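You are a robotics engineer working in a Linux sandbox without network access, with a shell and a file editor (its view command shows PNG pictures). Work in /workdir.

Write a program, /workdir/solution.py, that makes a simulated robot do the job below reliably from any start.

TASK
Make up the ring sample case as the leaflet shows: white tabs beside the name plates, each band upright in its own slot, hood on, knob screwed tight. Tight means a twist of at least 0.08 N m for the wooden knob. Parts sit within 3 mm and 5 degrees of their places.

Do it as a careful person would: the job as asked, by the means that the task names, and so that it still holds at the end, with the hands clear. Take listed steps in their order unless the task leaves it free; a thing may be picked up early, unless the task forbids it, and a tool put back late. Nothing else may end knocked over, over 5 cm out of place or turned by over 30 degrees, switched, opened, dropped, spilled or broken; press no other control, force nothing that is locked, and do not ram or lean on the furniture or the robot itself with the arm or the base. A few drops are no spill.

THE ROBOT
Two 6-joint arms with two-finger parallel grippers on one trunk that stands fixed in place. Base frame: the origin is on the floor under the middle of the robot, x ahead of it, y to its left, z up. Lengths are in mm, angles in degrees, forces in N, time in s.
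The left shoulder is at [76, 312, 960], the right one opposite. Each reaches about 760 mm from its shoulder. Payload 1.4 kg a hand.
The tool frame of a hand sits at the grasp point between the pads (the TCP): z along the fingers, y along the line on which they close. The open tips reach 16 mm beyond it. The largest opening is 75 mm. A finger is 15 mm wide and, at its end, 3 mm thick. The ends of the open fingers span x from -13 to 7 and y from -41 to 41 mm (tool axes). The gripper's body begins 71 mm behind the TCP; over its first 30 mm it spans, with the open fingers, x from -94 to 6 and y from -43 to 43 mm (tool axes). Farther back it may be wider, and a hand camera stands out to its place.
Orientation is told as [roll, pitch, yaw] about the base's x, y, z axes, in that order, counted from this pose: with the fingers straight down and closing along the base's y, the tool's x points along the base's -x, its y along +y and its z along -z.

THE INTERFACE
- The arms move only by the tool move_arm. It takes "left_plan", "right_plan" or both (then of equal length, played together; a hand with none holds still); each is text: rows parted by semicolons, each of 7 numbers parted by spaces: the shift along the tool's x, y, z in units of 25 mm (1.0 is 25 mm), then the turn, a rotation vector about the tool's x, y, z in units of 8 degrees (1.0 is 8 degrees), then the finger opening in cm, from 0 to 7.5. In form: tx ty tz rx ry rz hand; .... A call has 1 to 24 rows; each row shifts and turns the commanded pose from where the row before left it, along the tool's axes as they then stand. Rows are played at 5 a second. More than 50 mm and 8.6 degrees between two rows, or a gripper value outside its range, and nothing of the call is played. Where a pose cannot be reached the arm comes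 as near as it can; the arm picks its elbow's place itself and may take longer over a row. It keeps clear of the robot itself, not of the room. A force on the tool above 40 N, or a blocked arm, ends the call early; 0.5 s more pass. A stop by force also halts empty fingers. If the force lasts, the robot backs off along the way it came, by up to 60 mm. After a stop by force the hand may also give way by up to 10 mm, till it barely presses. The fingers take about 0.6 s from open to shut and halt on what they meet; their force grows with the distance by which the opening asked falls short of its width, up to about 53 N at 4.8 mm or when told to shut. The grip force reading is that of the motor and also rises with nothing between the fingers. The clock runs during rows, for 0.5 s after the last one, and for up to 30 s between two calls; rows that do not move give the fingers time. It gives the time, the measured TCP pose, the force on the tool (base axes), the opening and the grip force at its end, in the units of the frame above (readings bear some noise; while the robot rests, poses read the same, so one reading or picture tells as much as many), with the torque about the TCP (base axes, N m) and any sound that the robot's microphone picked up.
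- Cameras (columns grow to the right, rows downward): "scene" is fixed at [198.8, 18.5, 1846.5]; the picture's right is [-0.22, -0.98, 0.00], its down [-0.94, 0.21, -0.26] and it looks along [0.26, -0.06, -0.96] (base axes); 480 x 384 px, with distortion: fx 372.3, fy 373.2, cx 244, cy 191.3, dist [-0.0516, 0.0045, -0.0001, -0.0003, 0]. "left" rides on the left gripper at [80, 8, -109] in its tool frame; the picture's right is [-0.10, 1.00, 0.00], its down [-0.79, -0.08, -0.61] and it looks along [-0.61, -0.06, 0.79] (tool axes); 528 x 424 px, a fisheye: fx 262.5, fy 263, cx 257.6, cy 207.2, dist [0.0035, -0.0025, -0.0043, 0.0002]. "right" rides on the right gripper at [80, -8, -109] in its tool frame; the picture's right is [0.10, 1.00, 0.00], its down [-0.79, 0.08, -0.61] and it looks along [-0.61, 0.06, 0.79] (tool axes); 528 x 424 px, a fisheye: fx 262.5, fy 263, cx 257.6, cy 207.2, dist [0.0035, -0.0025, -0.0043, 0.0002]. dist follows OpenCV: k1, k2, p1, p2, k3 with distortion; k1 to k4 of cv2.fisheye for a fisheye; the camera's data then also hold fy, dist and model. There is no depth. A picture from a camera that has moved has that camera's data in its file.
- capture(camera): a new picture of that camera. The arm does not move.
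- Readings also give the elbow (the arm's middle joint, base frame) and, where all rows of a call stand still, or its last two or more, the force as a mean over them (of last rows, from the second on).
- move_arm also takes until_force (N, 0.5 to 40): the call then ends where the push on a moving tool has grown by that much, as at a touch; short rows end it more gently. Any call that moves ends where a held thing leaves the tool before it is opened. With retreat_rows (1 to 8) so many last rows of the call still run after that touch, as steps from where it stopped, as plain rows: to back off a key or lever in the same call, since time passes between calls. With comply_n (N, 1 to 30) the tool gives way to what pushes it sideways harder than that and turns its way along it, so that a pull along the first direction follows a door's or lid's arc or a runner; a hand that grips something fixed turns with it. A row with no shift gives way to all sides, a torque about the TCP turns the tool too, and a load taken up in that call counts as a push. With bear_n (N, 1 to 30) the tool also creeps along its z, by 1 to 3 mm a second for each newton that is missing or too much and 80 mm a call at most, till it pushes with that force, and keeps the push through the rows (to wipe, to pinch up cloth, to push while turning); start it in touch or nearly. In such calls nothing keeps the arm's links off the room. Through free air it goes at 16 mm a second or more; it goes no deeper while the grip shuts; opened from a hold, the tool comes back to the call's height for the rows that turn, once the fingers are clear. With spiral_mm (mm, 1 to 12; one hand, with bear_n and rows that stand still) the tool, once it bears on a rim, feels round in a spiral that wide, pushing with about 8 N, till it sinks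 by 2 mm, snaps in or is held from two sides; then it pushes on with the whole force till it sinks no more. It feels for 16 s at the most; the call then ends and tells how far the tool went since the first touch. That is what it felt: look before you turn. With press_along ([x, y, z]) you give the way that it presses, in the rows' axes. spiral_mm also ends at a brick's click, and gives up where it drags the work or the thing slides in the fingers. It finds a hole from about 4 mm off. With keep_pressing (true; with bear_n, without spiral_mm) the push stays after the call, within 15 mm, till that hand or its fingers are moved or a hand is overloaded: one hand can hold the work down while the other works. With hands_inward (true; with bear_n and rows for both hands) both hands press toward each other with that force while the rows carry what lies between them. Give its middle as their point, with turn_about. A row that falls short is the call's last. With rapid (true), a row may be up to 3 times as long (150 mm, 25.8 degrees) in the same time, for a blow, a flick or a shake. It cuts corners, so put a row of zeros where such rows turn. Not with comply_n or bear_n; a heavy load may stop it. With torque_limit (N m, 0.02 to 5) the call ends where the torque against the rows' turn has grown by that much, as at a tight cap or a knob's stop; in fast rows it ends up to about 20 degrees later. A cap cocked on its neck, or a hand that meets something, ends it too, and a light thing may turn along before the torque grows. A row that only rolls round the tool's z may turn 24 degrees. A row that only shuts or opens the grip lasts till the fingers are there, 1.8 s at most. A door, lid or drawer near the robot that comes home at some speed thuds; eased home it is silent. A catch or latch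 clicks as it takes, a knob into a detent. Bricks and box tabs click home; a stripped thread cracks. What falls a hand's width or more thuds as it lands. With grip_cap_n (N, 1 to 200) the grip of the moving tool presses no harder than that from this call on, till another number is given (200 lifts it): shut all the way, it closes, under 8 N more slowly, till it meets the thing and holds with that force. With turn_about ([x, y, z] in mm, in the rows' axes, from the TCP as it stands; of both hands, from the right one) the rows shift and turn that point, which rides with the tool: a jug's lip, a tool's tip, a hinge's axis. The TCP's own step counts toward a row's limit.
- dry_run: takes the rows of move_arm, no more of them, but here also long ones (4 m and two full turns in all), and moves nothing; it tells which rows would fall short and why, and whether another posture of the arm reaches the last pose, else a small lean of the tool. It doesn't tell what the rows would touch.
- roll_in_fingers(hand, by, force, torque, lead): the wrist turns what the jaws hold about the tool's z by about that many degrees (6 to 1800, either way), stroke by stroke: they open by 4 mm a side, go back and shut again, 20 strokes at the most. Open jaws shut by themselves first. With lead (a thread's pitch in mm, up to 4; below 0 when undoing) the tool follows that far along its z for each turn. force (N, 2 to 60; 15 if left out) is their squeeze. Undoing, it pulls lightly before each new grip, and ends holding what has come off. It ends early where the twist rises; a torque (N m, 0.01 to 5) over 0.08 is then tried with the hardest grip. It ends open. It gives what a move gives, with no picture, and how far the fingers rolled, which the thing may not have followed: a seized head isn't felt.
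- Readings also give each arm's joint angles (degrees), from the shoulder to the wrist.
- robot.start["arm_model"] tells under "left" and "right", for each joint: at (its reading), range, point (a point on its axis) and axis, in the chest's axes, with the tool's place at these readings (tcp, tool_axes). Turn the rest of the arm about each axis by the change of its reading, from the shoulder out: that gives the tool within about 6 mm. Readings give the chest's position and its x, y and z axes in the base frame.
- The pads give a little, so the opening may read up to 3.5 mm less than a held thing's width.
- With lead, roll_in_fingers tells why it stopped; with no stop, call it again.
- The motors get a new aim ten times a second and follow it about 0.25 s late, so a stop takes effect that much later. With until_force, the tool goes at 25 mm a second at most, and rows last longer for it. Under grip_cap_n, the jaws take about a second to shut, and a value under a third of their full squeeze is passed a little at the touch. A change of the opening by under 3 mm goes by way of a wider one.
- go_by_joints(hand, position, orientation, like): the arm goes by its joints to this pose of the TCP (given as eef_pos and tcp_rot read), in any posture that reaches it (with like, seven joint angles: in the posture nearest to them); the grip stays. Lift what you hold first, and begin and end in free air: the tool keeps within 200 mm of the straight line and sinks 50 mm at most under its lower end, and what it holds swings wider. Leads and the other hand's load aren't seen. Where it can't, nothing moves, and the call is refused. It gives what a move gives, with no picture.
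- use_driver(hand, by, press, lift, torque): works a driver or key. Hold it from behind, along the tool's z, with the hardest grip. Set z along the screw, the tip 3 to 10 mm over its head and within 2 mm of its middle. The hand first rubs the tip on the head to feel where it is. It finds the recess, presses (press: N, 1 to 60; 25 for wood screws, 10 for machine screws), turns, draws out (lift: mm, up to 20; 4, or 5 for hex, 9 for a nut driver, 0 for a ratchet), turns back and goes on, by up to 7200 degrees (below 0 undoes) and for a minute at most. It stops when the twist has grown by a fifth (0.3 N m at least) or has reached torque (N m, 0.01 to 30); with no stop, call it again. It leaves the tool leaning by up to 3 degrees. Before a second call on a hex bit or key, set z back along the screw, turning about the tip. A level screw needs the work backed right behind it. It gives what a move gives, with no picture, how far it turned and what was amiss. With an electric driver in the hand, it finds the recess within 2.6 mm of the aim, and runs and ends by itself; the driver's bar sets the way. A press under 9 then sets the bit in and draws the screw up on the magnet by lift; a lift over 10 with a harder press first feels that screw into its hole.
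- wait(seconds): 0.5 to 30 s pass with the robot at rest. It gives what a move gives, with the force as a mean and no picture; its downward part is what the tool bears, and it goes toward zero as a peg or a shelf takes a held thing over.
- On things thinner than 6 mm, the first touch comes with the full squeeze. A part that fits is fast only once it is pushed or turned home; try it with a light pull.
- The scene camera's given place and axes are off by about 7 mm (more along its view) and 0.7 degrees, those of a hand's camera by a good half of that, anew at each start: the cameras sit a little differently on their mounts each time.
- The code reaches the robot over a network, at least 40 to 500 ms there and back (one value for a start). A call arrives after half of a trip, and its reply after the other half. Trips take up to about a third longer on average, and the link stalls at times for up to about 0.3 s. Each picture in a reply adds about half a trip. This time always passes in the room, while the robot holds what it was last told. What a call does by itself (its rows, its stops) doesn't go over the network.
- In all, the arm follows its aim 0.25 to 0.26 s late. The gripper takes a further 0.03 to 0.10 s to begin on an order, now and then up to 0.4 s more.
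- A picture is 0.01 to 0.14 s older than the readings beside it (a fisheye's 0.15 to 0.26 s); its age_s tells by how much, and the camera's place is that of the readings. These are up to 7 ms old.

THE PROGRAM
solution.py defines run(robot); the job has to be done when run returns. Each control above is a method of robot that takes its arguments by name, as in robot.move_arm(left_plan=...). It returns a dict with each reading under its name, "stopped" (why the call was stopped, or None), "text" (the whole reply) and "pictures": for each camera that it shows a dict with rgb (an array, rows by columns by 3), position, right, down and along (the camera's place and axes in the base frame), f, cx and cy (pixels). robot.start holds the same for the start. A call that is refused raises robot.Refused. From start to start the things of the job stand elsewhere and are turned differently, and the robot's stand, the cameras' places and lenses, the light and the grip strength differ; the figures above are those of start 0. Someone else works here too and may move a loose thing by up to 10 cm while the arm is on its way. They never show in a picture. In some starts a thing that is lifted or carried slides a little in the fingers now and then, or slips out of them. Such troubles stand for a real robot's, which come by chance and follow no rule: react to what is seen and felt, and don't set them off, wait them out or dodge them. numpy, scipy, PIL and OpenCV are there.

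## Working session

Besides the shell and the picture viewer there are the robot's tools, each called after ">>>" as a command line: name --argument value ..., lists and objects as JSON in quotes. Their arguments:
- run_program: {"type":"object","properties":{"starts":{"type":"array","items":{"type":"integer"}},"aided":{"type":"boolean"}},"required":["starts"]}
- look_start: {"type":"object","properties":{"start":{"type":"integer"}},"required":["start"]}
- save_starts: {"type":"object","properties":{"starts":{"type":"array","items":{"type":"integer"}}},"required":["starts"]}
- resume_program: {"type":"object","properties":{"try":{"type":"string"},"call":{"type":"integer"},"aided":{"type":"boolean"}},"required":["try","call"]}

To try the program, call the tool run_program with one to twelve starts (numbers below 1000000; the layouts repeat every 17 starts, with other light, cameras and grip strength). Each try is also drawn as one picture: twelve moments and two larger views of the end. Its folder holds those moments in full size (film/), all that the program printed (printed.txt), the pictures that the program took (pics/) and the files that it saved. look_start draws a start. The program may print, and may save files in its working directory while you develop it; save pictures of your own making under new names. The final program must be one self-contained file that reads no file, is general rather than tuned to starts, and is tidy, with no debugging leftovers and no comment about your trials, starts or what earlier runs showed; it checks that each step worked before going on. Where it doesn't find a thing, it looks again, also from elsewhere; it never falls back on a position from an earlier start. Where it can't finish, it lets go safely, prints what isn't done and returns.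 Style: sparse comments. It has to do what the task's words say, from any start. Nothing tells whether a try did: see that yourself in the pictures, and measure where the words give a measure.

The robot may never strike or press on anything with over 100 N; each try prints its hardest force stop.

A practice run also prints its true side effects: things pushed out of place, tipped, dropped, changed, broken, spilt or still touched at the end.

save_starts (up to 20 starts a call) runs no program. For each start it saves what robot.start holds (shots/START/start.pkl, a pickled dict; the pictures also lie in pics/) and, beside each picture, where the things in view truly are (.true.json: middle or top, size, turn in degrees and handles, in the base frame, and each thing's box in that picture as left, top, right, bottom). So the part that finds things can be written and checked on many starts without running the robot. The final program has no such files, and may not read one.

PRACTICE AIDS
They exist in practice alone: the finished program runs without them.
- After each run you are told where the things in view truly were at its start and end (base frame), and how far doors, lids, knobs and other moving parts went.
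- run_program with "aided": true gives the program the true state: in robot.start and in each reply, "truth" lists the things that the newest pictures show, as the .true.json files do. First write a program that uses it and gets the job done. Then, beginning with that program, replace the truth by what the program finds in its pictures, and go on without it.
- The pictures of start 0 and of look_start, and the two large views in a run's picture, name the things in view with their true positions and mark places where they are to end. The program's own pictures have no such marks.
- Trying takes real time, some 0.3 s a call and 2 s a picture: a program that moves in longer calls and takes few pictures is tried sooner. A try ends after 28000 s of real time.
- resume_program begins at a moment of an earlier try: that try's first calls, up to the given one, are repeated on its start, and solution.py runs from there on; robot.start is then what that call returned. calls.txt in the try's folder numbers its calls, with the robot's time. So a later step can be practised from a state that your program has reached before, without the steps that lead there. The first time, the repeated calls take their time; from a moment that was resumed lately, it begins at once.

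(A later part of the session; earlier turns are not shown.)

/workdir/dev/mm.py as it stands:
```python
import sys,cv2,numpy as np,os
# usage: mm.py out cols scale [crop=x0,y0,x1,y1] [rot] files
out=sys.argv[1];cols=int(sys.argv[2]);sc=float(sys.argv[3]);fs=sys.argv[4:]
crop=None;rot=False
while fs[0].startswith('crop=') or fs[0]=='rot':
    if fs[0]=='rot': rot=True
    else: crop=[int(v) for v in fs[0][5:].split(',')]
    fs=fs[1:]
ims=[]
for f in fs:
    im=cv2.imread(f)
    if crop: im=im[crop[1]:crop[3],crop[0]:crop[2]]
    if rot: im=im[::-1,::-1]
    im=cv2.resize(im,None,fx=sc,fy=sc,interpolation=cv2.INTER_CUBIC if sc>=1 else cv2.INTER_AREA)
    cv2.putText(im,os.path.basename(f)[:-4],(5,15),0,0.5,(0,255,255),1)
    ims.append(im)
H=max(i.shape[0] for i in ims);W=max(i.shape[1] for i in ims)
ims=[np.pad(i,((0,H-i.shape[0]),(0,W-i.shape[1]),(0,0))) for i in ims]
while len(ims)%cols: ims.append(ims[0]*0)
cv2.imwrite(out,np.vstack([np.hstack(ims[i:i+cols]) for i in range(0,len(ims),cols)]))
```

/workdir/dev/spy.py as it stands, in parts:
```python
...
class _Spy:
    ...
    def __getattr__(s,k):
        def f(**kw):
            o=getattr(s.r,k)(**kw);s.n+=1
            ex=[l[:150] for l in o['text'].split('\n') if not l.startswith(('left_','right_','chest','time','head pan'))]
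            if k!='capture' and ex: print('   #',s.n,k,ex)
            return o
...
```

>>> run_program --starts '[51,52,54,57,58,59,60,61]'

```text
start 51: the program ran to its end; ended at 2845 s after 1541 calls; force stops 0; side effects: none; picture: runs/020_start51/film.png
truly, at the start (base frame, mm): wooden case base middle [467.0, 6.0, 750.0], turned -86.0 degrees; blue velvet bar middle [401.0, 269.0, 750.0], turned -102.0 degrees; rose gold name plate middle [579.0, -316.0, 760.0], turned -91.0 degrees; medium rose gold band middle [601.0, 366.0, 756.0], turned -100.0 degrees; wide rose gold band middle [539.0, 259.0, 756.0], turned -100.0 degrees; red velvet bar middle [342.0, 375.0, 750.0], turned -89.0 degrees; yellow gold name plate middle [581.0, -220.0, 760.0], turned -91.0 degrees; medium yellow gold band middle [550.0, 316.0, 756.0], turned -100.0 degrees; wide yellow gold band middle [518.0, 380.0, 756.0], turned -100.0 degrees; green velvet bar middle [750.0, 341.0, 750.0], turned 106.0 degrees; white gold name plate middle [580.0, -268.0, 760.0], turned -91.0 degrees; medium white gold band middle [498.0, 266.0, 756.0], turned -100.0 degrees; wide white gold band middle [591.0, 309.0, 756.0], turned -100.0 degrees; clear hood middle [430.0, -240.0, 768.0], turned -104.0 degrees; wooden knob middle [560.0, -156.0, 752.0], turned -70.0 degrees; pink box middle [408.0, -510.0, 752.0], turned -96.0 degrees
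truly, at the end (base frame, mm): wooden case base middle [466.0, 7.0, 750.0], turned -88.0 degrees; blue velvet bar middle [420.0, -12.0, 762.0], turned -88.0 degrees; rose gold name plate middle [417.0, 70.0, 766.0], turned -88.0 degrees; narrow rose gold band middle [420.0, 28.0, 774.0], turned 2.0 degrees; medium rose gold band middle [420.0, -12.0, 774.0], turned 2.0 degrees; wide rose gold band middle [421.0, -52.0, 773.0], turned 2.0 degrees; red velvet bar middle [467.0, -11.0, 762.0], turned -88.0 degrees; yellow gold name plate middle [464.0, 72.0, 766.0], turned -89.0 degrees; narrow yellow gold band middle [466.0, 29.0, 774.0], turned 2.0 degrees; medium yellow gold band middle [467.0, -11.0, 774.0], turned 2.0 degrees; wide yellow gold band middle [469.0, -51.0, 774.0], turned -178.0 degrees; green velvet bar middle [514.0, -9.0, 762.0], turned -88.0 degrees; white gold name plate middle [512.0, 74.0, 766.0], turned -88.0 degrees; narrow white gold band middle [512.0, 31.0, 773.0], turned -178.0 degrees; medium white gold band middle [515.0, -9.0, 774.0], turned 2.0 degrees; wide white gold band middle [516.0, -49.0, 774.0], turned 1.0 degrees
truly, parts that move: mailer left inner wall turns from 90 (shut) to 0 (open) degrees: 0 at the start, 0 to 0 on the way, 0 at the end; mailer left wall top turns from 90 (shut) to 0 (open) degrees: 0 at the start, 0 to 0 on the way, 0 at the end; mailer left outer wall turns from 90 (shut) to 0 (open) degrees: -0 at the start, -0 to -0 on the way, -0 at the end

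start 52: the program ran to its end; ended at 2851 s after 1593 calls; force stops 0; side effects: none; picture: runs/020_start52/film.png
truly, at the start (base frame, mm): wooden case base middle [486.0, -14.0, 750.0], turned -80.0 degrees; blue velvet bar middle [372.0, 229.0, 750.0], turned 73.0 degrees; rose gold name plate middle [571.0, -374.0, 760.0], turned -86.0 degrees; narrow rose gold band middle [493.0, 200.0, 756.0], turned -89.0 degrees; medium rose gold band middle [576.0, 259.0, 756.0], turned -89.0 degrees; wide rose gold band middle [536.0, 143.0, 756.0], turned -89.0 degrees; red velvet bar middle [279.0, 161.0, 750.0], turned 90.0 degrees; yellow gold name plate middle [565.0, -278.0, 760.0], turned -86.0 degrees; narrow yellow gold band middle [578.0, 143.0, 756.0], turned -89.0 degrees; medium yellow gold band middle [535.0, 201.0, 756.0], turned -89.0 degrees; wide yellow gold band middle [492.0, 258.0, 756.0], turned -89.0 degrees; green velvet bar middle [714.0, 243.0, 750.0], turned 136.0 degrees; white gold name plate middle [568.0, -326.0, 760.0], turned -86.0 degrees; narrow white gold band middle [534.0, 259.0, 756.0], turned -89.0 degrees; medium white gold band middle [494.0, 142.0, 756.0], turned -89.0 degrees; wide white gold band middle [577.0, 201.0, 756.0], turned -89.0 degrees
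truly, at the end (base frame, mm): wooden case base middle [487.0, -15.0, 750.0], turned -82.0 degrees; blue velvet bar middle [444.0, -40.0, 762.0], turned -82.0 degrees; rose gold name plate middle [430.0, 42.0, 766.0], turned -82.0 degrees; narrow rose gold band middle [439.0, 0.0, 773.0], turned -172.0 degrees; medium rose gold band middle [445.0, -40.0, 774.0], turned -172.0 degrees; wide rose gold band middle [450.0, -79.0, 774.0], turned 8.0 degrees; red velvet bar middle [490.0, -33.0, 762.0], turned -82.0 degrees; yellow gold name plate middle [478.0, 49.0, 766.0], turned -82.0 degrees; narrow yellow gold band middle [484.0, 7.0, 773.0], turned 8.0 degrees; medium yellow gold band middle [491.0, -33.0, 774.0], turned 8.0 degrees; wide yellow gold band middle [495.0, -72.0, 774.0], turned 9.0 degrees; green velvet bar middle [537.0, -27.0, 762.0], turned -82.0 degrees; white gold name plate middle [524.0, 56.0, 766.0], turned -81.0 degrees; narrow white gold band middle [532.0, 12.0, 773.0], turned 9.0 degrees; medium white gold band middle [537.0, -27.0, 774.0], turned 7.0 degrees; wide white gold band middle [542.0, -67.0, 774.0], turned -171.0 degrees

start 54: the program ran to its end; ended at 516 s after 308 calls; force stops 0; side effects: none; picture: runs/020_start54/film.png
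truly, at the start (base frame, mm): wooden case base middle [498.0, -17.0, 750.0], turned 1.0 degrees; blue velvet bar middle [489.0, 358.0, 750.0], turned 4.0 degrees; rose gold name plate middle [548.0, -378.0, 760.0], turned -95.0 degrees; wide rose gold band middle [551.0, 144.0, 756.0], turned -94.0 degrees; red velvet bar middle [366.0, 266.0, 750.0], turned 24.0 degrees; yellow gold name plate middle [557.0, -282.0, 760.0], turned -95.0 degrees; medium yellow gold band middle [556.0, 202.0, 756.0], turned -94.0 degrees; wide yellow gold band middle [518.0, 263.0, 756.0], turned -94.0 degrees; green velvet bar middle [325.0, 147.0, 750.0], turned 37.0 degrees; white gold name plate middle [553.0, -330.0, 760.0], turned -95.0 degrees; medium white gold band middle [509.0, 147.0, 756.0], turned -94.0 degrees; wide white gold band middle [598.0, 199.0, 756.0], turned -94.0 degrees; clear hood middle [387.0, -234.0, 768.0], turned 160.0 degrees; wooden knob middle [568.0, -140.0, 752.0], turned 89.0 degrees; slotted strip middle [553.0, -330.0, 747.0], turned -95.0 degrees; black drying rack middle [556.0, 202.0, 747.0], turned -94.0 degrees
truly, at the end (base frame, mm): wooden case base middle [501.0, -29.0, 750.0], turned 3.0 degrees; blue velvet bar middle [523.0, -76.0, 762.0], turned 3.0 degrees; rose gold name plate middle [547.0, -402.0, 760.0], turned -100.0 degrees; wide rose gold band middle [551.0, 144.0, 756.0], turned -94.0 degrees; red velvet bar middle [520.0, -28.0, 762.0], turned 3.0 degrees; yellow gold name plate middle [381.0, -215.0, 801.0], turned -1.0 degrees; narrow yellow gold band middle [593.0, 141.0, 756.0], turned -94.0 degrees; wide yellow gold band middle [518.0, 263.0, 756.0], turned -94.0 degrees; green velvet bar middle [517.0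, 19.0, 762.0], turned 3.0 degrees; white gold name plate middle [435.0, 15.0, 766.0], turned 3.0 degrees; wide white gold band middle [598.0, 199.0, 756.0], turned -94.0 degrees; clear hood middle [388.0, -243.0, 768.0], turned 156.0 degrees; wooden knob middle [568.0, -140.0, 752.0], turned 89.0 degrees; slotted strip middle [555.0, -355.0, 747.0], turned -100.0 degrees; pink box middle [358.0, -560.0, 752.0], turned -96.0 degrees; teal box middle [448.0, -540.0, 752.0], turned -87.0 degrees
truly, parts that move: mailer left inner wall turns from 90 (shut) to 0 (open) degrees: 0 at the start, 0 to 0 on the way, 0 at the end

start 57: the program ran to its end; ended at 2612 s after 1253 calls; force stops 0; side effects: none; picture: runs/020_start57/film.png
truly, at the start (base frame, mm): wooden case base middle [360.0, 136.0, 750.0], turned 178.0 degrees; blue velvet bar middle [295.0, 299.0, 750.0], turned -48.0 degrees; rose gold name plate middle [498.0, -161.0, 760.0], turned -77.0 degrees; narrow rose gold band middle [420.0, 382.0, 756.0], turned -88.0 degrees; medium rose gold band middle [501.0, 443.0, 756.0], turned -88.0 degrees; wide rose gold band middle [464.0, 326.0, 756.0], turned -88.0 degrees; red velvet bar middle [251.0, 445.0, 750.0], turned -123.0 degrees; yellow gold name plate middle [477.0, -68.0, 760.0], turned -77.0 degrees; medium yellow gold band middle [462.0, 384.0, 756.0], turned -88.0 degrees; wide yellow gold band middle [417.0, 440.0, 756.0], turned -88.0 degrees; green velvet bar middle [411.0, 538.0, 750.0], turned 162.0 degrees; white gold name plate middle [488.0, -114.0, 760.0], turned -77.0 degrees; medium white gold band middle [422.0, 324.0, 756.0], turned -88.0 degrees; wide white gold band middle [504.0, 385.0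, 756.0], turned -88.0 degrees; clear hood middle [303.0, -139.0, 768.0], turned -81.0 degrees; wooden knob middle [507.0, 19.0, 752.0], turned -134.0 degrees
truly, at the end (base frame, mm): wooden case base middle [361.0, 137.0, 750.0], turned 176.0 degrees; blue velvet bar middle [346.0, 184.0, 762.0], turned 176.0 degrees; rose gold name plate middle [430.0, 180.0, 766.0], turned 176.0 degrees; narrow rose gold band middle [386.0, 183.0, 773.0], turned -94.0 degrees; medium rose gold band middle [346.0, 184.0, 774.0], turned 87.0 degrees; wide rose gold band middle [306.0, 186.0, 774.0], turned 87.0 degrees; red velvet bar middle [343.0, 138.0, 762.0], turned 176.0 degrees; yellow gold name plate middle [426.0, 133.0, 766.0], turned 176.0 degrees; narrow yellow gold band middle [383.0, 134.0, 773.0], turned -94.0 degrees; medium yellow gold band middle [343.0, 137.0, 773.0], turned 86.0 degrees; wide yellow gold band middle [303.0, 140.0, 773.0], turned 86.0 degrees; green velvet bar middle [339.0, 91.0, 762.0], turned 176.0 degrees; white gold name plate middle [423.0, 85.0, 766.0], turned 176.0 degrees; narrow white gold band middle [379.0, 88.0, 773.0], turned 86.0 degrees; medium white gold band middle [339.0, 90.0, 773.0], turned -94.0 degrees; wide white gold band middle [376.0, 236.0, 744.0], turned 112.0 degrees

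start 58: the program ran to its end; ended at 1632 s after 869 calls; force stops 0; side effects: none; picture: runs/020_start58/film.png
truly, at the start (base frame, mm): wooden case base middle [306.0, 49.0, 750.0], turned -102.0 degrees; blue velvet bar middle [275.0, 284.0, 750.0], turned -106.0 degrees; rose gold name plate middle [501.0, -268.0, 760.0], turned -73.0 degrees; narrow rose gold band middle [381.0, 268.0, 756.0], turned -80.0 degrees; medium rose gold band middle [454.0, 340.0, 756.0], turned -80.0 degrees; wide rose gold band middle [432.0, 219.0, 756.0], turned -80.0 degrees; red velvet bar middle [198.0, 277.0, 750.0], turned 83.0 degrees; yellow gold name plate middle [473.0, -176.0, 760.0], turned -73.0 degrees; medium yellow gold band middle [422.0, 276.0, 756.0], turned -80.0 degrees; wide yellow gold band middle [371.0, 326.0, 756.0], turned -80.0 degrees; green velvet bar middle [248.0, 389.0, 750.0], turned 3.0 degrees; white gold name plate middle [487.0, -222.0, 760.0], turned -73.0 degrees; narrow white gold band middle [412.0, 333.0, 756.0], turned -80.0 degrees; medium white gold band middle [391.0, 211.0, 756.0], turned -80.0 degrees; wide white gold band middle [464.0, 283.0, 756.0], turned -80.0 degrees; clear hood middle [278.0, -222.0, 768.0], turned -75.0 degrees
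truly, at the end (base frame, mm): wooden case base middle [306.0, 49.0, 750.0], turned -102.0 degrees; blue velvet bar middle [256.0, 40.0, 762.0], turned -103.0 degrees; rose gold name plate middle [273.0, 122.0, 766.0], turned -102.0 degrees; narrow rose gold band middle [265.0, 78.0, 773.0], turned -13.0 degrees; medium rose gold band middle [256.0, 40.0, 774.0], turned -13.0 degrees; wide rose gold band middle [247.0, 1.0, 774.0], turned -13.0 degrees; red velvet bar middle [301.0, 30.0, 762.0], turned -102.0 degrees; yellow gold name plate middle [319.0, 113.0, 766.0], turned -102.0 degrees; medium yellow gold band middle [300.0, 31.0, 774.0], turned -12.0 degrees; wide yellow gold band middle [293.0, -8.0, 774.0], turned -12.0 degrees; green velvet bar middle [347.0, 22.0, 762.0], turned -102.0 degrees; white gold name plate middle [365.0, 102.0, 766.0], turned -102.0 degrees; narrow white gold band middle [356.0, 61.0, 774.0], turned -12.0 degrees; medium white gold band middle [348.0, 22.0, 773.0], turned -12.0 degrees; wide white gold band middle [339.0, -17.0, 774.0], turned -12.0 degrees; clear hood middle [305.0, 49.0, 780.0], turned 77.0 degrees
truly, parts that move: mailer left inner wall turns from 90 (shut) to 0 (open) degrees: 0 at the start, 0 to 0 on the way, 0 at the end; mailer left wall top turns from 90 (shut) to 0 (open) degrees: 0 at the start, 0 to 0 on the way, 0 at the end; mailer left lid wing turns from 90 (shut) to 0 (open) degrees: 0 at the start, 0 to 0 on the way, 0 at the end; mailer left back ear turns from 90 (shut) to 0 (open) degrees: 0 at the start, 0 to 0 on the way, 0 at the end

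start 59: the program ran to its end; ended at 2271 s after 1188 calls; force stops 0; side effects: none; picture: runs/020_start59/film.png
truly, at the start (base frame, mm): wooden case base middle [395.0, 105.0, 750.0], turned 74.0 degrees; blue velvet bar middle [383.0, 442.0, 750.0], turned -88.0 degrees; rose gold name plate middle [525.0, -198.0, 760.0], turned -94.0 degrees; narrow rose gold band middle [491.0, 357.0, 756.0], turned -86.0 degrees; medium rose gold band middle [570.0, 421.0, 756.0], turned -86.0 degrees; wide rose gold band middle [537.0, 302.0, 756.0], turned -86.0 degrees; red velvet bar middle [297.0, 443.0, 750.0], turned 72.0 degrees; yellow gold name plate middle [532.0, -102.0, 760.0], turned -94.0 degrees; medium yellow gold band middle [533.0, 360.0, 756.0], turned -86.0 degrees; wide yellow gold band middle [487.0, 415.0, 756.0], turned -86.0 degrees; green velvet bar middle [381.0, 302.0, 750.0], turned -96.0 degrees; white gold name plate middle [528.0, -150.0, 760.0], turned -94.0 degrees; narrow white gold band middle [529.0, 418.0, 756.0], turned -86.0 degrees; medium white gold band middle [495.0, 299.0, 756.0], turned -86.0 degrees; wide white gold band middle [575.0, 363.0, 756.0], turned -86.0 degrees; clear hood middle [367.0, -161.0, 768.0], turned 83.0 degrees
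truly, at the end (base frame, mm): wooden case base middle [395.0, 105.0, 750.0], turned 73.0 degrees; blue velvet bar middle [445.0, 109.0, 762.0], turned 72.0 degrees; rose gold name plate middle [420.0, 29.0, 766.0], turned 73.0 degrees; narrow rose gold band middle [432.0, 71.0, 773.0], turned -18.0 degrees; medium rose gold band middle [445.0, 109.0, 774.0], turned -18.0 degrees; wide rose gold band middle [458.0, 147.0, 774.0], turned -18.0 degrees; red velvet bar middle [400.0, 124.0, 762.0], turned 73.0 degrees; yellow gold name plate middle [375.0, 44.0, 766.0], turned 73.0 degrees; narrow yellow gold band middle [389.0, 85.0, 773.0], turned 163.0 degrees; wide yellow gold band middle [412.0, 162.0, 774.0], turned -18.0 degrees; green velvet bar middle [355.0, 138.0, 762.0], turned 73.0 degrees; white gold name plate middle [331.0, 58.0, 766.0], turned 73.0 degrees; narrow white gold band middle [344.0, 100.0, 773.0], turned -17.0 degrees; medium white gold band middle [356.0, 138.0, 774.0], turned -18.0 degrees; wide white gold band middle [368.0, 176.0, 774.0], turned -17.0 degrees; clear hood middle [395.0, 105.0, 780.0], turned -108.0 degrees

start 60: the program ran to its end; ended at 1188 s after 614 calls; force stops 0; side effects: none; picture: runs/020_start60/film.png
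truly, at the start (base frame, mm): wooden case base middle [393.0, -49.0, 750.0], turned -167.0 degrees; blue velvet bar middle [412.0, 232.0, 750.0], turned 46.0 degrees; rose gold name plate middle [553.0, -383.0, 760.0], turned -79.0 degrees; narrow rose gold band middle [510.0, 165.0, 756.0], turned -82.0 degrees; medium rose gold band middle [584.0, 235.0, 756.0], turned -82.0 degrees; wide rose gold band middle [560.0, 114.0, 756.0], turned -82.0 degrees; red velvet bar middle [366.0, 99.0, 750.0], turned -4.0 degrees; yellow gold name plate middle [535.0, -288.0, 760.0], turned -79.0 degrees; medium yellow gold band middle [551.0, 171.0, 756.0], turned -82.0 degrees; wide yellow gold band middle [501.0, 223.0, 756.0], turned -82.0 degrees; green velvet bar middle [443.0, 425.0, 750.0], turned -56.0 degrees; white gold name plate middle [544.0, -336.0, 760.0], turned -79.0 degrees; medium white gold band middle [518.0, 108.0, 756.0], turned -82.0 degrees; wide white gold band middle [593.0, 178.0, 756.0], turned -82.0 degrees; clear hood middle [397.0, -296.0, 768.0], turned -85.0 degrees; wooden knob middle [601.0, 31.0, 752.0], turned 137.0 degrees
truly, at the end (base frame, mm): wooden case base middle [432.0, 0.0, 750.0], turned -162.0 degrees; blue velvet bar middle [400.0, 39.0, 762.0], turned -162.0 degrees; rose gold name plate middle [506.0, 99.0, 759.0], turned 104.0 degrees; medium rose gold band middle [401.0, 39.0, 774.0], turned -72.0 degrees; wide rose gold band middle [363.0, 27.0, 773.0], turned -72.0 degrees; red velvet bar middle [414.0, -6.0, 762.0], turned -162.0 degrees; yellow gold name plate middle [494.0, 22.0, 766.0], turned -162.0 degrees; wide yellow gold band middle [501.0, 222.0, 757.0], turned -80.0 degrees; green velvet bar middle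 [430.0, -51.0, 762.0], turned -162.0 degrees; white gold name plate middle [503.0, -217.0, 754.0], turned -122.0 degrees; narrow white gold band middle [302.0, 234.0, 751.0], turned 2.0 degrees; medium white gold band middle [430.0, -51.0, 774.0], turned -72.0 degrees; wide white gold band middle [392.0, -62.0, 774.0], turned -72.0 degrees; clear hood middle [397.0, -296.0, 768.0], turned -85.0 degrees; wooden knob middle [601.0, 31.0, 752.0], turned 137.0 degrees; black drying rack middle [552.0, 172.0, 747.0], turned -80.0 degrees

start 61: the program ran to its end; ended at 952 s after 591 calls; force stops 0; side effects: none; picture: runs/020_start61/film.png
truly, at the start (base frame, mm): wooden case base middle [408.0, -3.0, 750.0], turned 162.0 degrees; blue velvet bar middle [361.0, 175.0, 750.0], turned 172.0 degrees; rose gold name plate middle [608.0, -277.0, 760.0], turned -92.0 degrees; wide rose gold band middle [555.0, 197.0, 756.0], turned -86.0 degrees; red velvet bar middle [326.0, 300.0, 750.0], turned 57.0 degrees; yellow gold name plate middle [612.0, -181.0, 760.0], turned -92.0 degrees; wide yellow gold band middle [505.0, 310.0, 756.0], turned -86.0 degrees; green velvet bar middle [567.0, -65.0, 750.0], turned 94.0 degrees; white gold name plate middle [610.0, -229.0, 760.0], turned -92.0 degrees; wide white gold band middle [593.0, 258.0, 756.0], turned -86.0 degrees; clear hood middle [380.0, -282.0, 768.0], turned -107.0 degrees; wooden knob middle [523.0, -214.0, 752.0], turned -154.0 degrees; black drying rack middle [551.0, 255.0, 747.0], turned -86.0 degrees
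truly, at the end (base frame, mm): wooden case base middle [408.0, -3.0, 750.0], turned 162.0 degrees; blue velvet bar middle [405.0, 49.0, 762.0], turned 161.0 degrees; rose gold name plate middle [484.0, 24.0, 769.0], turned 165.0 degrees; narrow rose gold band middle [442.0, 35.0, 773.0], turned -109.0 degrees; medium rose gold band middle [404.0, 48.0, 774.0], turned 72.0 degrees; wide rose gold band middle [367.0, 62.0, 773.0], turned -109.0 degrees; red velvet bar middle [390.0, 4.0, 762.0], turned 161.0 degrees; yellow gold name plate middle [470.0, -24.0, 766.0], turned 162.0 degrees; narrow yellow gold band middle [427.0, -10.0, 773.0], turned -109.0 degrees; medium yellow gold band middle [390.0, 4.0, 774.0], turned 71.0 degrees; wide yellow gold band middle [352.0, 16.0, 774.0], turned -109.0 degrees; green velvet bar middle [376.0, -41.0, 762.0], turned 162.0 degrees; white gold name plate middle [455.0, -68.0, 766.0], turned 162.0 degrees; narrow white gold band middle [414.0, -54.0, 773.0], turned -107.0 degrees; medium white gold band middle [376.0, -40.0, 774.0], turned -107.0 degrees; wide white gold band middle [338.0, -27.0, 774.0], turned 72.0 degrees
```

```bash
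cd /workdir/runs; for d in 020*; do echo $d; grep -E "Trying|NOT |Error|END" $d/out.txt | uniq -c | cut -c1-150; done; sed -n '/===== knob/,$p' 020_start58/out.txt | grep -E "knob [0-9]|stroke|rel|enc|#" | cut -c1-130 | head -60
```

```text
020_start51
      1 END 1541 cpu 96
020_start52
      1 Trying again: the fingers felt 5.6 mm instead of the wide white gold band
      1 END 1593 cpu 99
020_start54
      1 Trying again: 
      1 NOT DONE the base was not found
      1 ValueError: matmul: Input operand 0 does not have enough dimensions (has 0, gufunc core with signature (n?,k),(k,m?)->(n?,m?) requires 1)
      1 END 308 cpu 60
020_start57
      1 Trying again: the wide white gold band slipped out of the fingers
      1 NOT DONE the wide white gold band slipped out of the fingers
      1 END 1253 cpu 98
020_start58
      1 END 869 cpu 80
020_start59
      1 Trying again: the right hand did not get where it was sent
      1 END 1188 cpu 86
020_start60
      1 Trying again: the white gold plate slipped out of the fingers
      1 NOT DONE the white gold plate slipped out of the fingers
      1 Trying again: 
      1 Trying again: the wide yellow gold band slipped out of the fingers
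      1 NOT DONE the wide yellow gold band slipped out of the fingers
      1 NOT DONE the base was not found
      1 ValueError: matmul: Input operand 0 does not have enough dimensions (has 0, gufunc core with signature (n?,k),(k,m?)->(n?,m?) requires 1)
      1 END 614 cpu 81
020_start61
      1 Trying again: the hood slipped out of the fingers
      1 NOT DONE the hood slipped out of the fingers
      1 END 591 cpu 50
   # 582 move_arm ["right joints allow a turn about the tool's z of: [120.0, -120.0]"]
   # 583 move_arm ["left joints allow a turn about the tool's z of: [80.0, -160.0]"]
   # 584 move_arm ["left joints allow a turn about the tool's z of: [50.0, -180.0]"]
   # 587 move_arm ["left joints allow a turn about the tool's z of: [50.0, -180.0]"]
   # 588 move_arm ["left joints allow a turn about the tool's z of: [50.0, -180.0]"]
   # 590 move_arm ["left joints allow a turn about the tool's z of: [50.0, -180.0]"]
   # 591 move_arm ["left joints allow a turn about the tool's z of: [50.0, -180.0]"]
   # 592 move_arm ["left joints allow a turn about the tool's z of: [50.0, -180.0]"]
   # 593 move_arm ["left joints allow a turn about the tool's z of: [60.0, -180.0]"]
   # 594 move_arm ["left joints allow a turn about the tool's z of: [60.0, -180.0]"]
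   # 595 move_arm ["left joints allow a turn about the tool's z of: [60.0, -180.0]"]
   # 596 move_arm ["left joints allow a turn about the tool's z of: [50.0, -180.0]"]
   # 597 move_arm ["left joints allow a turn about the tool's z of: [190.0, -40.0]"]
   # 598 move_arm ["left joints allow a turn about the tool's z of: [190.0, -50.0]"]
     rel [-1.4 -0.5 17.8  1.7  1.7  0.2]
   # 601 move_arm ["left joints allow a turn about the tool's z of: [200.0, -40.0]"]
   # 602 move_arm ["left joints allow a turn about the tool's z of: [200.0, -40.0]"]
   # 603 move_arm ["left joints allow a turn about the tool's z of: [200.0, -40.0]"]
     rel [ 0.1 -0.6  5.5  0.1  0.6  0.1]
   # 605 move_arm ["left joints allow a turn about the tool's z of: [200.0, -40.0]"]
   # 606 move_arm ["left joints allow a turn about the tool's z of: [200.0, -40.0]"]
   # 607 move_arm ["left joints allow a turn about the tool's z of: [200.0, -40.0]"]
   # 608 move_arm ["left joints allow a turn about the tool's z of: [200.0, -40.0]"]
   # 609 move_arm ["left joints allow a turn about the tool's z of: [200.0, -40.0]"]
     enc0 [-0.2 -0.2  5.   0.2  0.6 -0. ]
   # 610 move_arm ["left joints allow a turn about the tool's z of: [200.0, -40.0]"]
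     enc1 [ 1.  -0.7 -1.2 -0.2 -0.1  0.2]
   # 611 move_arm ["left joints allow a turn about the tool's z of: [190.0, -50.0]"]
     enc1 [ 0.8 -0.7 -1.4 -0.1 -0.   0.1]
     rel [ 0.6 -0.3 -1.1  0.1  0.3  0.1]
   # 613 move_arm ["left joints allow a turn about the tool's z of: [100.0, -140.0]"]
   # 614 move_arm ["left joints allow a turn about the tool's z of: [10.0, -230.0]"]
   # 615 move_arm ["left joints allow a turn about the tool's z of: [10.0, -230.0]"]
   # 616 move_arm ["left joints allow a turn about the tool's z of: [10.0, -230.0]"]
   # 617 move_arm ["left joints allow a turn about the tool's z of: [10.0, -230.0]"]
   # 618 move_arm ["left joints allow a turn about the tool's z of: [10.0, -230.0]"]
     rel [ 0.  0.  0. -0. -0. -0.]
   # 620 move_arm ["left joints allow a turn about the tool's z of: [180.0, -60.0]"]
   # 621 move_arm ["left joints allow a turn about the tool's z of: [190.0, -50.0]"]
     rel [ 0.1  0.1 -0.4  0.1 -0.4  0. ]
   # 624 move_arm ["left joints allow a turn about the tool's z of: [220.0, -20.0]"]
     rel [ 0.1 -0.1 -0.9  0.   0.   0. ]
   knob 6.0 5.13287838084247
   # 627 move_arm ["left joints allow a turn about the tool's z of: [220.0, -20.0]"]
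   # 628 move_arm ["left joints allow a turn about the tool's z of: [220.0, -20.0]"]
   # 629 move_arm ["left joints allow a turn about the tool's z of: [220.0, -20.0]"]
   # 630 move_arm ["left joints allow a turn about the tool's z of: [220.0, -20.0]"]
   # 631 move_arm ["left joints allow a turn about the tool's z of: [130.0, -110.0]"]
   # 632 move_arm ["left joints allow a turn about the tool's z of: [30.0, -210.0]"]
   # 633 move_arm ["left joints allow a turn about the tool's z of: [10.0, -230.0]"]
   stroke 215.53953316820886 False 0.062 [ 0.5 -0.6 53.7  0.3 -0.3 65.6]
   # 639 move_arm ["left joints allow a turn about the tool's z of: [10.0, -230.0]"]
   # 640 move_arm ["left joints allow a turn about the tool's z of: [180.0, -60.0]"]
   # 641 move_arm ["left joints allow a turn about the tool's z of: [220.0, -20.0]"]
     rel [-0.  -0.2 -1.3  0.   0.   0. ]
   knob 5.401279074532753 4.686912362563639
   # 644 move_arm ["left joints allow a turn about the tool's z of: [220.0, -20.0]"]
   # 645 move_arm ["left joints allow a turn about the tool's z of: [220.0, -20.0]"]
   # 646 move_arm ["left joints allow a turn about the tool's z of: [220.0, -20.0]"]
   # 647 move_arm ["left joints allow a turn about the tool's z of: [130.0, -110.0]"]
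```

```bash
cd /workdir; sed -i "s/'head pan'/'head pan','left joints','right joints'/" dev/spy.py; cd runs; sed -i '/joints allow a turn about the tool.s z of: [^"]*"\]$/{/stopped\|heard\|reach/!d}' 020*/out.txt; for s in 51 52 57 58 59; do echo $s; grep -E "^   (knob|stroke)" 020_start$s/out.txt | awk '$1=="knob"{printf "z%.1f ",$3} $1=="stroke"{printf "(%.0f %s %.2f) ",$2,substr($3,1,1),$4}' | cut -c1-600; echo; done; echo; sed -n '/===== white gold plate/,$p' 020_start54/out.txt | cut -c1-170 | head -50
```

```text
51
z5.6 (4 T 0.07) z5.2 (203 F 0.06) z5.0 (203 F 0.06) z4.5 (204 F 0.05) z4.2 (203 F 0.06) z3.7 (204 F 0.05) z2.9 (204 F 0.05) z2.0 (204 F 0.07) z1.0 (204 F 0.06) z0.6 (203 F 0.06) z0.0 (203 F 0.05) z-0.5 (203 F 0.15) z-0.7 (203 F 0.17) z-0.9 (68 T 0.12) z-0.7 (203 F 0.17) z-0.7 (203 F 0.20) z-0.7 (203 F 0.23) z-0.7 (6 T 0.21) z-0.7 (203 F 0.17) z-0.7 (199 F 0.22) z-0.7 (203 F 0.20) z-0.7 (203 F 0.17) z-0.6 (2 T 0.20) z-0.9 (135 T 0.04) z-0.7 (94 T 0.06) z-0.7 (3 T 0.23) z-0.9 (203 F 0.18) z-0.6 (203 F 0.17) z-0.7 (203 F 0.17) z-0.7 (203 F 0.17) z-0.8 (203 F 0.18) z-0.7 (203 F 0.18) z-0.5 (203 F 

52
z5.8 (152 F 0.07) z5.1 (140 F 0.07) z4.8 (148 F 0.07) z4.2 (132 F 0.08) z4.0 (144 F 0.07) z3.4 (148 F 0.08) z3.0 (156 F 0.07) z2.6 (144 F 0.07) z2.3 (148 F 0.08) z1.9 (148 F 0.07) z1.5 (152 F 0.08) z1.1 (152 F 0.07) z0.6 (152 F 0.06) z0.1 (148 F 0.06) z-0.2 (156 F 0.17) z-0.3 (148 F 0.13) z-0.4 (152 F 0.10) z-0.3 (148 F 0.10) z-0.2 (152 F 0.16) z-0.5 (148 F 0.13) z-0.3 (152 F 0.14) z-0.3 (148 F 0.12) z-0.3 (148 F 0.11) z-0.4 (151 F 0.20) z-0.4 (148 F 0.15) z-0.5 (151 F 0.14) z-0.4 (151 F 0.15) z-0.3 (159 F 0.18) z-0.4 (156 F 0.15) z-0.3 (148 F 0.14) z-0.3 (155 F 0.17) z-0.4 (152 F 0.15) z-0.5 

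57
z4.7 (211 F 0.07) z5.0 (212 F 0.08) z4.6 (212 F 0.08) z4.0 (212 F 0.08) z3.2 (211 F 0.07) z2.4 (212 F 0.07) z1.9 (211 F 0.07) z1.3 (212 F 0.07) z1.3 (216 F 0.06) z0.7 (211 F 0.17) z0.1 (211 F 0.17) z0.0 (36 T 0.12) z0.0 (215 F 0.18) z0.0 (211 F 0.15) z0.1 (211 F 0.18) z0.0 (211 F 0.16) z0.0 (12 T 0.15) z0.0 (211 F 0.17) z0.0 (211 F 0.16) z0.0 (82 T 0.13) z0.0 (14 T 0.13) z0.0 (37 T 0.14) z0.0 (211 F 0.16) z0.0 (82 T 0.14) z-0.4 (215 F 0.18) z0.0 (211 F 0.15) z0.0 (211 F 0.20) z0.0 (211 F 0.16) z-0.2 (215 F 0.19) z0.0 (8 T 0.20) z-0.4 (211 F 0.15) z-0.4 (39 T 0.13) z-0.6 (215 F 0.16) z0.0 (211 

58
z5.1 (216 F 0.06) z4.7 (216 F 0.06) z4.2 (216 F 0.07) z3.5 (216 F 0.07) z2.8 (216 F 0.07) z2.2 (216 F 0.06) z1.6 (216 F 0.08) z0.8 (216 F 0.08) z0.4 (216 F 0.07) z0.0 (215 F 0.15) z-0.0 (5 T 0.14) z-0.2 (215 F 0.16) z-0.3 (27 T 0.12) z-0.3 (6 T 0.17) z-0.1 (4 T 0.14) z-0.3 

59
z5.1 (212 F 0.07) z5.1 (208 F 0.05) z4.4 (212 F 0.08) z4.1 (212 F 0.07) z3.5 (212 F 0.05) z3.0 (212 F 0.06) z1.9 (212 F 0.06) z1.6 (212 F 0.06) z1.0 (212 F 0.06) z0.6 (211 F 0.17) z0.5 (207 F 0.19) z0.8 (211 F 0.18) z0.0 (211 F 0.21) z0.0 (207 F 0.28) z0.0 (6 T 0.15) z0.0 (5 T 0.12) z0.0 (207 F 0.27) z0.5 (211 F 0.20) z0.6 (211 F 0.19) z0.7 (6 T 0.12) z0.3 (211 F 0.20) z0.4 (211 F 0.16) z0.4 (211 F 0.18) z0.6 (211 F 0.17) z0.4 (6 T 0.11) z0.2 (4 T 0.17) z0.2 (211 F 0.19) z0.3 (211 F 0.17) z0.4 (211 F 0.17) z0.3 (207 F 0.20) z0.5 (4 T 0.11) z-0.2 (207 F 0.20) z0.2 (8 T 0.15) z-0.0 (207 F 0.20) 


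===== white gold plate call 163 t 220 cpu 18
  plan 3 right w 4 at [ 553.3 -334.3  760. ] rpy [  0.  -10.  -95.4] lean -7.2 x -2 stop None
 look 167 r corr [ 0.6 -0.3  0.4] hood:0.82 strip:0.47 wplate:0.47
 look 170 r corr [ 0.6 -0.1 -0.6] hood:0.66 strip:0.46 wplate:0.29
   settle True 6 [ 2.3  0.1 -1.1 -0.1 -0.2  0.1] -> [-0.1 -0.4  0.3 -0.1  0.1 -0. ]
   grip 3.3 23.1 q [ -5.3  61.3  58.1  60.8  -9.3 -90.4]
 look 181 r corr [-4.2  1.8 -3.3] base:0.61 rbar:0.86 bbar:0.73 held [-1.2  0.1  0.1 -0.2 -1.5 -0.3] gap 3.3
     rel [-5.6  0.8 18.3 -0.7 -1.5 -0.6]
 look 184 r corr [2.  0.7 2.2] base:0.57 rbar:0.87 bbar:0.74 held [-1.6  0.1  0.1 -0.2 -1.3 -0.3] gap 3.3
     rel [ 1.9  0.6 12.9 -0.2  0.1 -0.2]
   settle True 8 [-1.9 -0.8 -2.9  0.2 -0.1  0.2] -> [-0.   0.1  0.4  0.2 -0.9  0. ]
 look 193 r corr [0.6 0.3 0.4] base:0.59 rbar:0.87 bbar:0.78 held [-1.8  0.1  0.2 -0.2 -0.7 -0.4] gap 3.3
     rel [ 0.1  0.3 10.  -0.2  1.4 -0.2]
   settle False 8 [-0.8 -0.4 -0.1  0.2 -1.4  0.2] -> [ 0.1  0.2  0.8  0.  -1.7 -0.1]
     enc0 [-0.9 -0.2  9.1 -0.   1.7  0.1]
     enc1 [-1.6 -1.4  7.8 -0.1  0.4 -0. ]
 look 203 r corr [-0.1  0.6  0.1] base:0.62 rbar:0.87 bbar:0.77 held [-1.9  0.1  0.4 -0.2 -0.2 -0.4] gap 3.3
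     rel [-1.7 -0.7  8.  -0.1  0.8 -0. ]
   # 205 move_arm ["right joints allow a turn about the tool's z of: [70.0, -160.0]", 'the right tool went since the first touch: [-0.1, 0.0, -0.2]']
 look 206 r corr [-0.5  0.8  0.6] base:0.57 rbar:0.87 bbar:0.77 held [-1.8  0.2  0.7 -0.1  0.4 -0.4] gap 3.3
     rel [ 1.3  0.8  0.4  0.8 -0.2  0.1]
 look 210 r corr [0.  0.1 0.1] base:0.61 gbar:0.82 rbar:0.85 bbar:0.81 wplate:0.47
     rel [ 0.2  0.8  0.5  0.3 -0.2  0.6]
===== yellow gold plate call 210 t 220 cpu 20
  plan 1 right w 4 at [ 558.5 -285.8  760. ] rpy [  0.   -0.  -95.5] lean -7.5 x 0 stop None
   seek hood True 0.35 [0.82] [ 387.1 -242.2]
 look 216 r corr [ 0.2 -0.   0.8] hood:0.82 strip:0.06 yplate:0.06
   seek strip True 0.51 [0.64] [ 557.6 -359.5]
 look 219 r corr [-1.2 -0.5 -1.2] base:0.23 bbar:0.16 strip:0.65 knob:0.58
Trying again: 
  plan 1 right w 4 at [ 564.2 -311.7  760. ] rpy [   0.     0.  -100.2] lean -6.1 x 0 stop None
 look 222 r corr [ 0.  -0.   0.6] hood:0.83 strip:0.45 yplate:0.36
 look 225 r corr [ 0.2 -0.7 -0. ] hood:0.70 strip:0.53 yplate:0.14
   settle True 4 [ 2.9  0.  -1.3 -0.2 -0.2  0.2] -> [ 0.2 -0.2 -0.4 -0.2  0.2  0.2]
   grip 3.3 22.8 q [ -6.3  65.6  50.7  65.4   0.9 -94.6]
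 look 235 r corr [0.7 0.1 0.4] base:0.03 gbar:0.08 bbar:0.05 hood:0.68 held [ 0.7  0.1  0.6 -0.1 -0.3 -0.1] gap 3.3
     rel [-2.5  3.5 21.1  0.2  0.  -0.4]
 look 238 r corr [2.  0.4 1.8] base:0.03 rack:0.59 gbar:0.12 rbar:0.15 bbar:0.16 knob:0.74 held [ 0.7  0.1  0.6 -0.1 -0.3 -0.1] gap 3.3
 look 241 r corr [-1.7 -0.1 -0.7] base:0.12 gbar:0.19 rbar:0.12 bbar:0.21 knob:0.80 held [ 0.7  0.1  0.6 -0.1 -0.3 -0.1] gap 3.3
 look 244 r corr [ 0.9 -0.5  0.1] hood:0.88 held [ 0.7  0.1  0.6 -0.1 -0.3 -0.1] gap 3.3
 look 248 l corr [ 0.3  0.1 -0.9] rack:0.47 hood:0.75
 look 251 l corr [0.4 0.2 0.3] rack:0.34
 look 255 r corr [ 0.6  0.5 -0.2] hood:0.73 strip:0.76 held [ 0.7  0.1  0.6 -0.1 -0.3 -0.1] gap 3.3
 look 258 r corr [0.  1.4 0.4] hood:0.52 strip:0.89 held [ 0.7  0.1  0.6 -0.1 -0.3 -0.1] gap 3.3
 look 262 l corr [ 0.1 -0.2  0.4] rack:0.41
 look 265 l corr [-0.8 -0.2 -1. ] rack:0.43
 look 269 r corr [-0.1 -1.3 -0.6] strip:0.69 held [ 0.7  0.1  0.6 -0.1 -0.3 -0.1] gap 3.3
 look 272 r corr [-0.1  0.1 -0.3] strip:0.65 knob:0.77 held [ 0.7  0.1  0.6 -0.1 -0.3 -0.1] gap 3.3
 look 276 l corr [-0.7 -0.  -1.1] rack:0.62
 look 279 l corr [-0.4 -0.2 -1.1] rack:0.56 hood:0.69
```

```bash
cd /workdir/runs; for s in 57 60 61; do echo == $s; grep -B7 -A1 "slipped out" 020_start$s/out.txt | grep -v "NOT DONE" | cut -c1-170; done; grep -B6 "did not get" 020_start59/out.txt | cut -c1-220; echo; for d in 018* 020*; do echo $d $(grep -o "held \[.*\]" $d/out.txt | tr -d '[]' | awk '{if ($2*$2+$3*$3+$4*$4>9 || $5*$5+$6*$6+$7*$7>12) printf "(%s %s %s|%s %s %s) ",$2,$3,$4,$5,$6,$7}' | cut -c1-400); done
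```

```text
== 57
     rel [ 0.4 -0.3  0.2 -2.5  0.  -0.5]
===== wide white gold band call 459 t 794 cpu 46
  plan 3 left w 8.0 at [506.5 381.  756. ] rpy [  0.    0.  -88.3] lean -17.6 x 0 stop None
 look 462 l corr [ 0.2 -0.8 -0.5] rack:0.55 wwband:0.61
 look 465 l corr [-0.3 -0.  -0.2] rack:0.62 wwband:0.78
   grip 7.9 10.9 q [  4.3  50.8  80.6  48.9   1.6 -94.6]
   # 469 move_arm ["left joints allow a turn about the tool's z of: [40.0, -200.0]", 'stopped in row 10 (left hand): the held thing left the tool; the commanded pose is n
Trying again: the wide white gold band slipped out of the fingers
 look 474 l corr [-0.7 -0.3  0.1] base:0.53 rack:0.52 gbar:0.71 rbar:0.43 bbar:0.37
== 60
   assign [('wplate', 0, 0), ('yplate', -48, 0), ('rplate', 48, 0)]
===== white gold plate call 141 t 245 cpu 17
  plan 3 right w 4 at [ 538.2 -352.4  760. ] rpy [-0.   0.  99.1] lean -13.5 x -0 stop None
 look 144 r corr [ 0.1 -2.2  1.3] hood:0.69 strip:0.54 wplate:0.68
 look 147 r corr [0.6 0.2 0.1] hood:0.65 strip:0.48 wplate:0.62
   grip 3.6 17.0 q [  0.2  54.4  72.1  51.4   3.4 102.3]
   # 153 move_arm ["right joints allow a turn about the tool's z of: [140.0, -100.0]", 'stopped in row 17 (right hand): the held thing left the tool; the commanded pose i
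Trying again: the white gold plate slipped out of the fingers
 look 158 r corr [-0.1  1.7  0.5] base:0.94 gbar:0.75 rbar:0.81 bbar:0.71 hood:0.80 strip:0.73
--
===== wide yellow gold band call 360 t 661 cpu 31
  plan 3 left w 8.0 at [512.2 208.4 756. ] rpy [ -0.   -0.  -83.4] lean -11.1 x 0 stop None
 look 363 l corr [-0.1 -1.3 -0.7] rack:0.43 wyband:0.33
 look 366 l corr [ 0.3  0.5 -0.3] rack:0.34 wyband:0.58
   settle True 8 [-0.5  1.4 -2.3 -0.1  0.2 -0.3] -> [-0.1  0.1 -0.3 -0.3 -0.1  0.1]
   grip 7.8 12.3 q [-14.4  57.   68.4  57.9  -1.  -66.2]
   # 376 move_arm ["left joints allow a turn about the tool's z of: [50.0, -190.0]", 'stopped in row 9 (left hand): the held thing left the tool; the commanded pose is no
Trying again: the wide yellow gold band slipped out of the fingers
 look 381 l corr [-0.1  0.7  0.7] base:0.43 rack:0.50 rbar:0.58 bbar:0.42 knob:0.86
== 61
===== hood call 564 t 901 cpu 47
  plan 0 right w 6 at [ 374.  -281.6  768.5] rpy [ 0.   0.  73.2] lean -22.6 x -0 stop None
 look 568 r corr [ 0.8 -1.2 -1.1] hood:0.76 strip:0.74 knob:0.77
 look 571 r corr [ 0.3  0.  -0.8] hood:0.82 knob:0.79
   settle True 6 [-2.3 -0.3 -4.3 -0.2  0.3  0.1] -> [-0.   0.9 -0.2 -0.1 -0.5  0.3]
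   grip 4.6 57.0 q [ 11.4  25.5 115.4  38.1  -2.6  58.9]
   # 580 move_arm ["right joints allow a turn about the tool's z of: [130.0, -110.0]", 'stopped in row 12 (right hand): the held thing left the tool; the commanded pose i
Trying again: the hood slipped out of the fingers
 look 585 r corr [-0.9  0.6  0.8] base:0.67 gbar:0.32 rbar:0.39 bbar:0.53 strip:0.71 knob:0.49
     rel [-0.9 -0.2  0.7  1.6 -0.  -1.4]
===== hood call 477 t 763 cpu 49
  plan 5 right w 6 at [ 366.2 -158.5  768.5] rpy [ -0.   15.  128.5] lean -24.6 x -4 stop None
 look 482 r corr [-0.1  0.3 -1.5] base:0.75 hood:0.72 strip:0.82
 look 485 r corr [ 0.1  0.5 -0.5] base:0.76 hood:0.67 strip:0.79
   grip 4.6 57.9 q [ 40.5  27.1 117.4  36.1 -14.7  90.9]
Trying again: the right hand did not get where it was sent

018_start36 (3.3 -0.4 1.6|-0. -0.4 0.2)
018_start38 (0.2 -0.1 3.|0.3 1.1 0.3) (-0.2 -0.2 3.5|0.4 1.4 0.4) (-0. -0.2 3.7|0.3 1.7 0.3) (-3.3 0.2 -1.9|0.2 0. -0.) (-3.3 0.2 -1.9|0.2 0. -0.) (-3.3 0.2 -1.9|0.2 0. -0.) (-3. 0.3 -1.8|0.1 -0. -0.1)
018_start39
018_start41
020_start51
020_start52 (2.8 -0.3 1.8|-1.2 0.3 0.4) (3.1 -0.3 2.1|-1.4 -0.1 0.5) (3.2 -0.3 2.4|-1.5 -0.6 0.6) (3.1 -0.3 2.3|-1.5 -0.6 0.6)
020_start54
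020_start57
020_start58
020_start59 (2.3 1.3 0.2|1.8 -2.9 -1.1)
020_start60 (0. -0.1 -3.|-0.2 -0.8 0.1)
020_start61 (-2.7 -0.5 1.4|-0.2 -0.2 -0.2) (-2.7 -0.5 1.6|-0.4 -0.2 -0.1) (-2.7 -0.5 1.6|-0.4 -0.2 -0.1)
```

```bash
cd /workdir/runs; sed -n '/===== rose gold plate/,/===== wide rose/p' 020_start60/out.txt | cut -c1-150; sed -n '/===== narrow white/,$p' 020_start60/out.txt | cut -c1-150 | head -10; python ../dev/mm.py /workdir/dev/a.png 3 0.5 020_start57/o0477.jpg 020_start60/o0161.jpg 020_start61/o0588.jpg 020_start60/o0381.jpg 020_start60/o0384.jpg 020_start61/o0591.jpg
```

```text
===== rose gold plate call 196 t 245 cpu 20
  plan 18 right w 4 at [ 544.9 -399.5  760. ] rpy [-0.  -5.  99.1] lean -9.4 x 1 stop None
 look 199 r corr [-0.  -0.7  0.3] hood:0.80 strip:0.80 rplate:0.55
 look 202 r corr [0.3 0.  0.2] hood:0.71 strip:0.75 rplate:0.42
   grip 3.6 21.3 q [ -7.2  58.8  63.1  57.7   7.8 109.6]
 look 208 r corr [ 0.2 -0.5 -0.5] base:0.73 rack:0.32 gbar:0.68 rbar:0.78 bbar:0.75 rplate:0.60 held [-0.1 -0.1  0.6  0.1  1.2 -0.1] gap 3.6
     rel [-0.3 -6.2 27.6 -0.5  1.5  0.5]
 look 211 r corr [-0.2  0.2 -0. ] base:0.74 rack:0.30 gbar:0.67 rbar:0.79 bbar:0.73 rplate:0.68 held [ 0.1 -0.1  0.7  0.2  1.6 -0. ] gap 3.6
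     rel [ 0.2 -0.8 11.4  0.1  0.6  0.2]
   settle False 8 [ 0.6 -0.7 -1.4  0.   0.6 -0.2] -> [ 0.9 -0.3  0.4 -0.4  0.3 -0.1]
     enc0 [ 0.7 -0.6  9.7 -0.3  0.3  0.1]
     enc1 [ 2.2 -0.6  6.8  0.2 -0.3  0.3]
     enc1 [ 1.6 -1.   6.3  0.2 -0.2  0.3]
 look 222 r corr [-0.1 -0.4  0.9] base:0.70 rack:0.29 gbar:0.67 rbar:0.79 bbar:0.76 rplate:0.59 held [ 0.1 -0.1  0.9  0.2  2.   0.1] gap 3.6
     rel [ 1.8 -0.4  7.3  0.3  0.2  0.3]
   # 224 move_arm ["right joints allow a turn about the tool's z of: [90.0, -140.0]", 'the right tool went since the first touch: [2.7, 0.6, -6.9]', '
 look 225 r corr [ 0.7 -0.7  0.1] base:0.74 rack:0.31 gbar:0.68 rbar:0.82 bbar:0.78 held [-0.1 -0.2  1.1  0.2  1.6  0.1] gap 3.6
     rel [-1.3 -0.4  0.7  0.6 -0.1  0.3]
 look 229 r corr [ 0.5 -1.4  0.2] base:0.70 rack:0.33 gbar:0.70 rbar:0.79 bbar:0.77 rplate:0.53
     rel [-0.2 -0.5  0.4 -1.  -0.1  0. ]
 look 233 l corr [-1.   0.1 -0.2] base:0.42 rack:0.49 knob:0.75
 look 236 l corr [-1.1  0.3 -1.5] rack:0.63 knob:0.54
 look 240 l corr [-0.5 -1.6 -0.3] base:0.55 rack:0.81 knob:0.85
   assign [('wrband', 58, 0), ('mrband', -58, 42), ('nrband', 0, -42), ('wyband', -58, -42), ('myband', 0, 0), ('nyband', 58, 42), ('wwband', 0, 42), 
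===== wide rose gold band call 240 t 452 cpu 23
===== narrow white gold band call 527 t 977 cpu 45
  plan 6 left w 3.0 at [554.1 214.4 756. ] rpy [ -0.  -12.  -83.5] lean -6.1 x -3 stop None
 look 532 l corr [-0.3 -0.9  0.1] rack:0.45 nwband:0.32
 look 535 l corr [-0.2 -1.6  0.3] rack:0.35 nwband:0.36
   grip 3.0 9.0 q [ -8.6  61.1  59.5  57.7 -12.2 -70.7]
 look 541 l corr [0. 0. 0.] base:0.01 gbar:0.03 rbar:0.03 bbar:0.03 nwband:0.16 held [ 0.6 -0.   0.5 -0.  -0.  -0. ] gap 3.0
     rel [ 0.4 -2.6 18.7  0.1  0.5 -0.8]
 look 544 l corr [-0.6 -0.5 -1.2] base:0.02 rack:0.53 gbar:0.03 rbar:0.03 bbar:0.03 hood:0.68 held [ 0.6 -0.   0.5 -0.  -0.  -0. ] gap 3.0
 look 547 l corr [-0.7 -0.7  0.5] base:0.02 rack:0.57 gbar:0.03 rbar:0.05 bbar:0.04 hood:0.63 knob:0.90 held [ 0.6 -0.   0.5 -0.  -0.  -0. ] gap 3.0
 look 550 l corr [-0.2 -0.1 -0.4] rack:0.51 held [ 0.6 -0.   0.5 -0.  -0.  -0. ] gap 3.0
```

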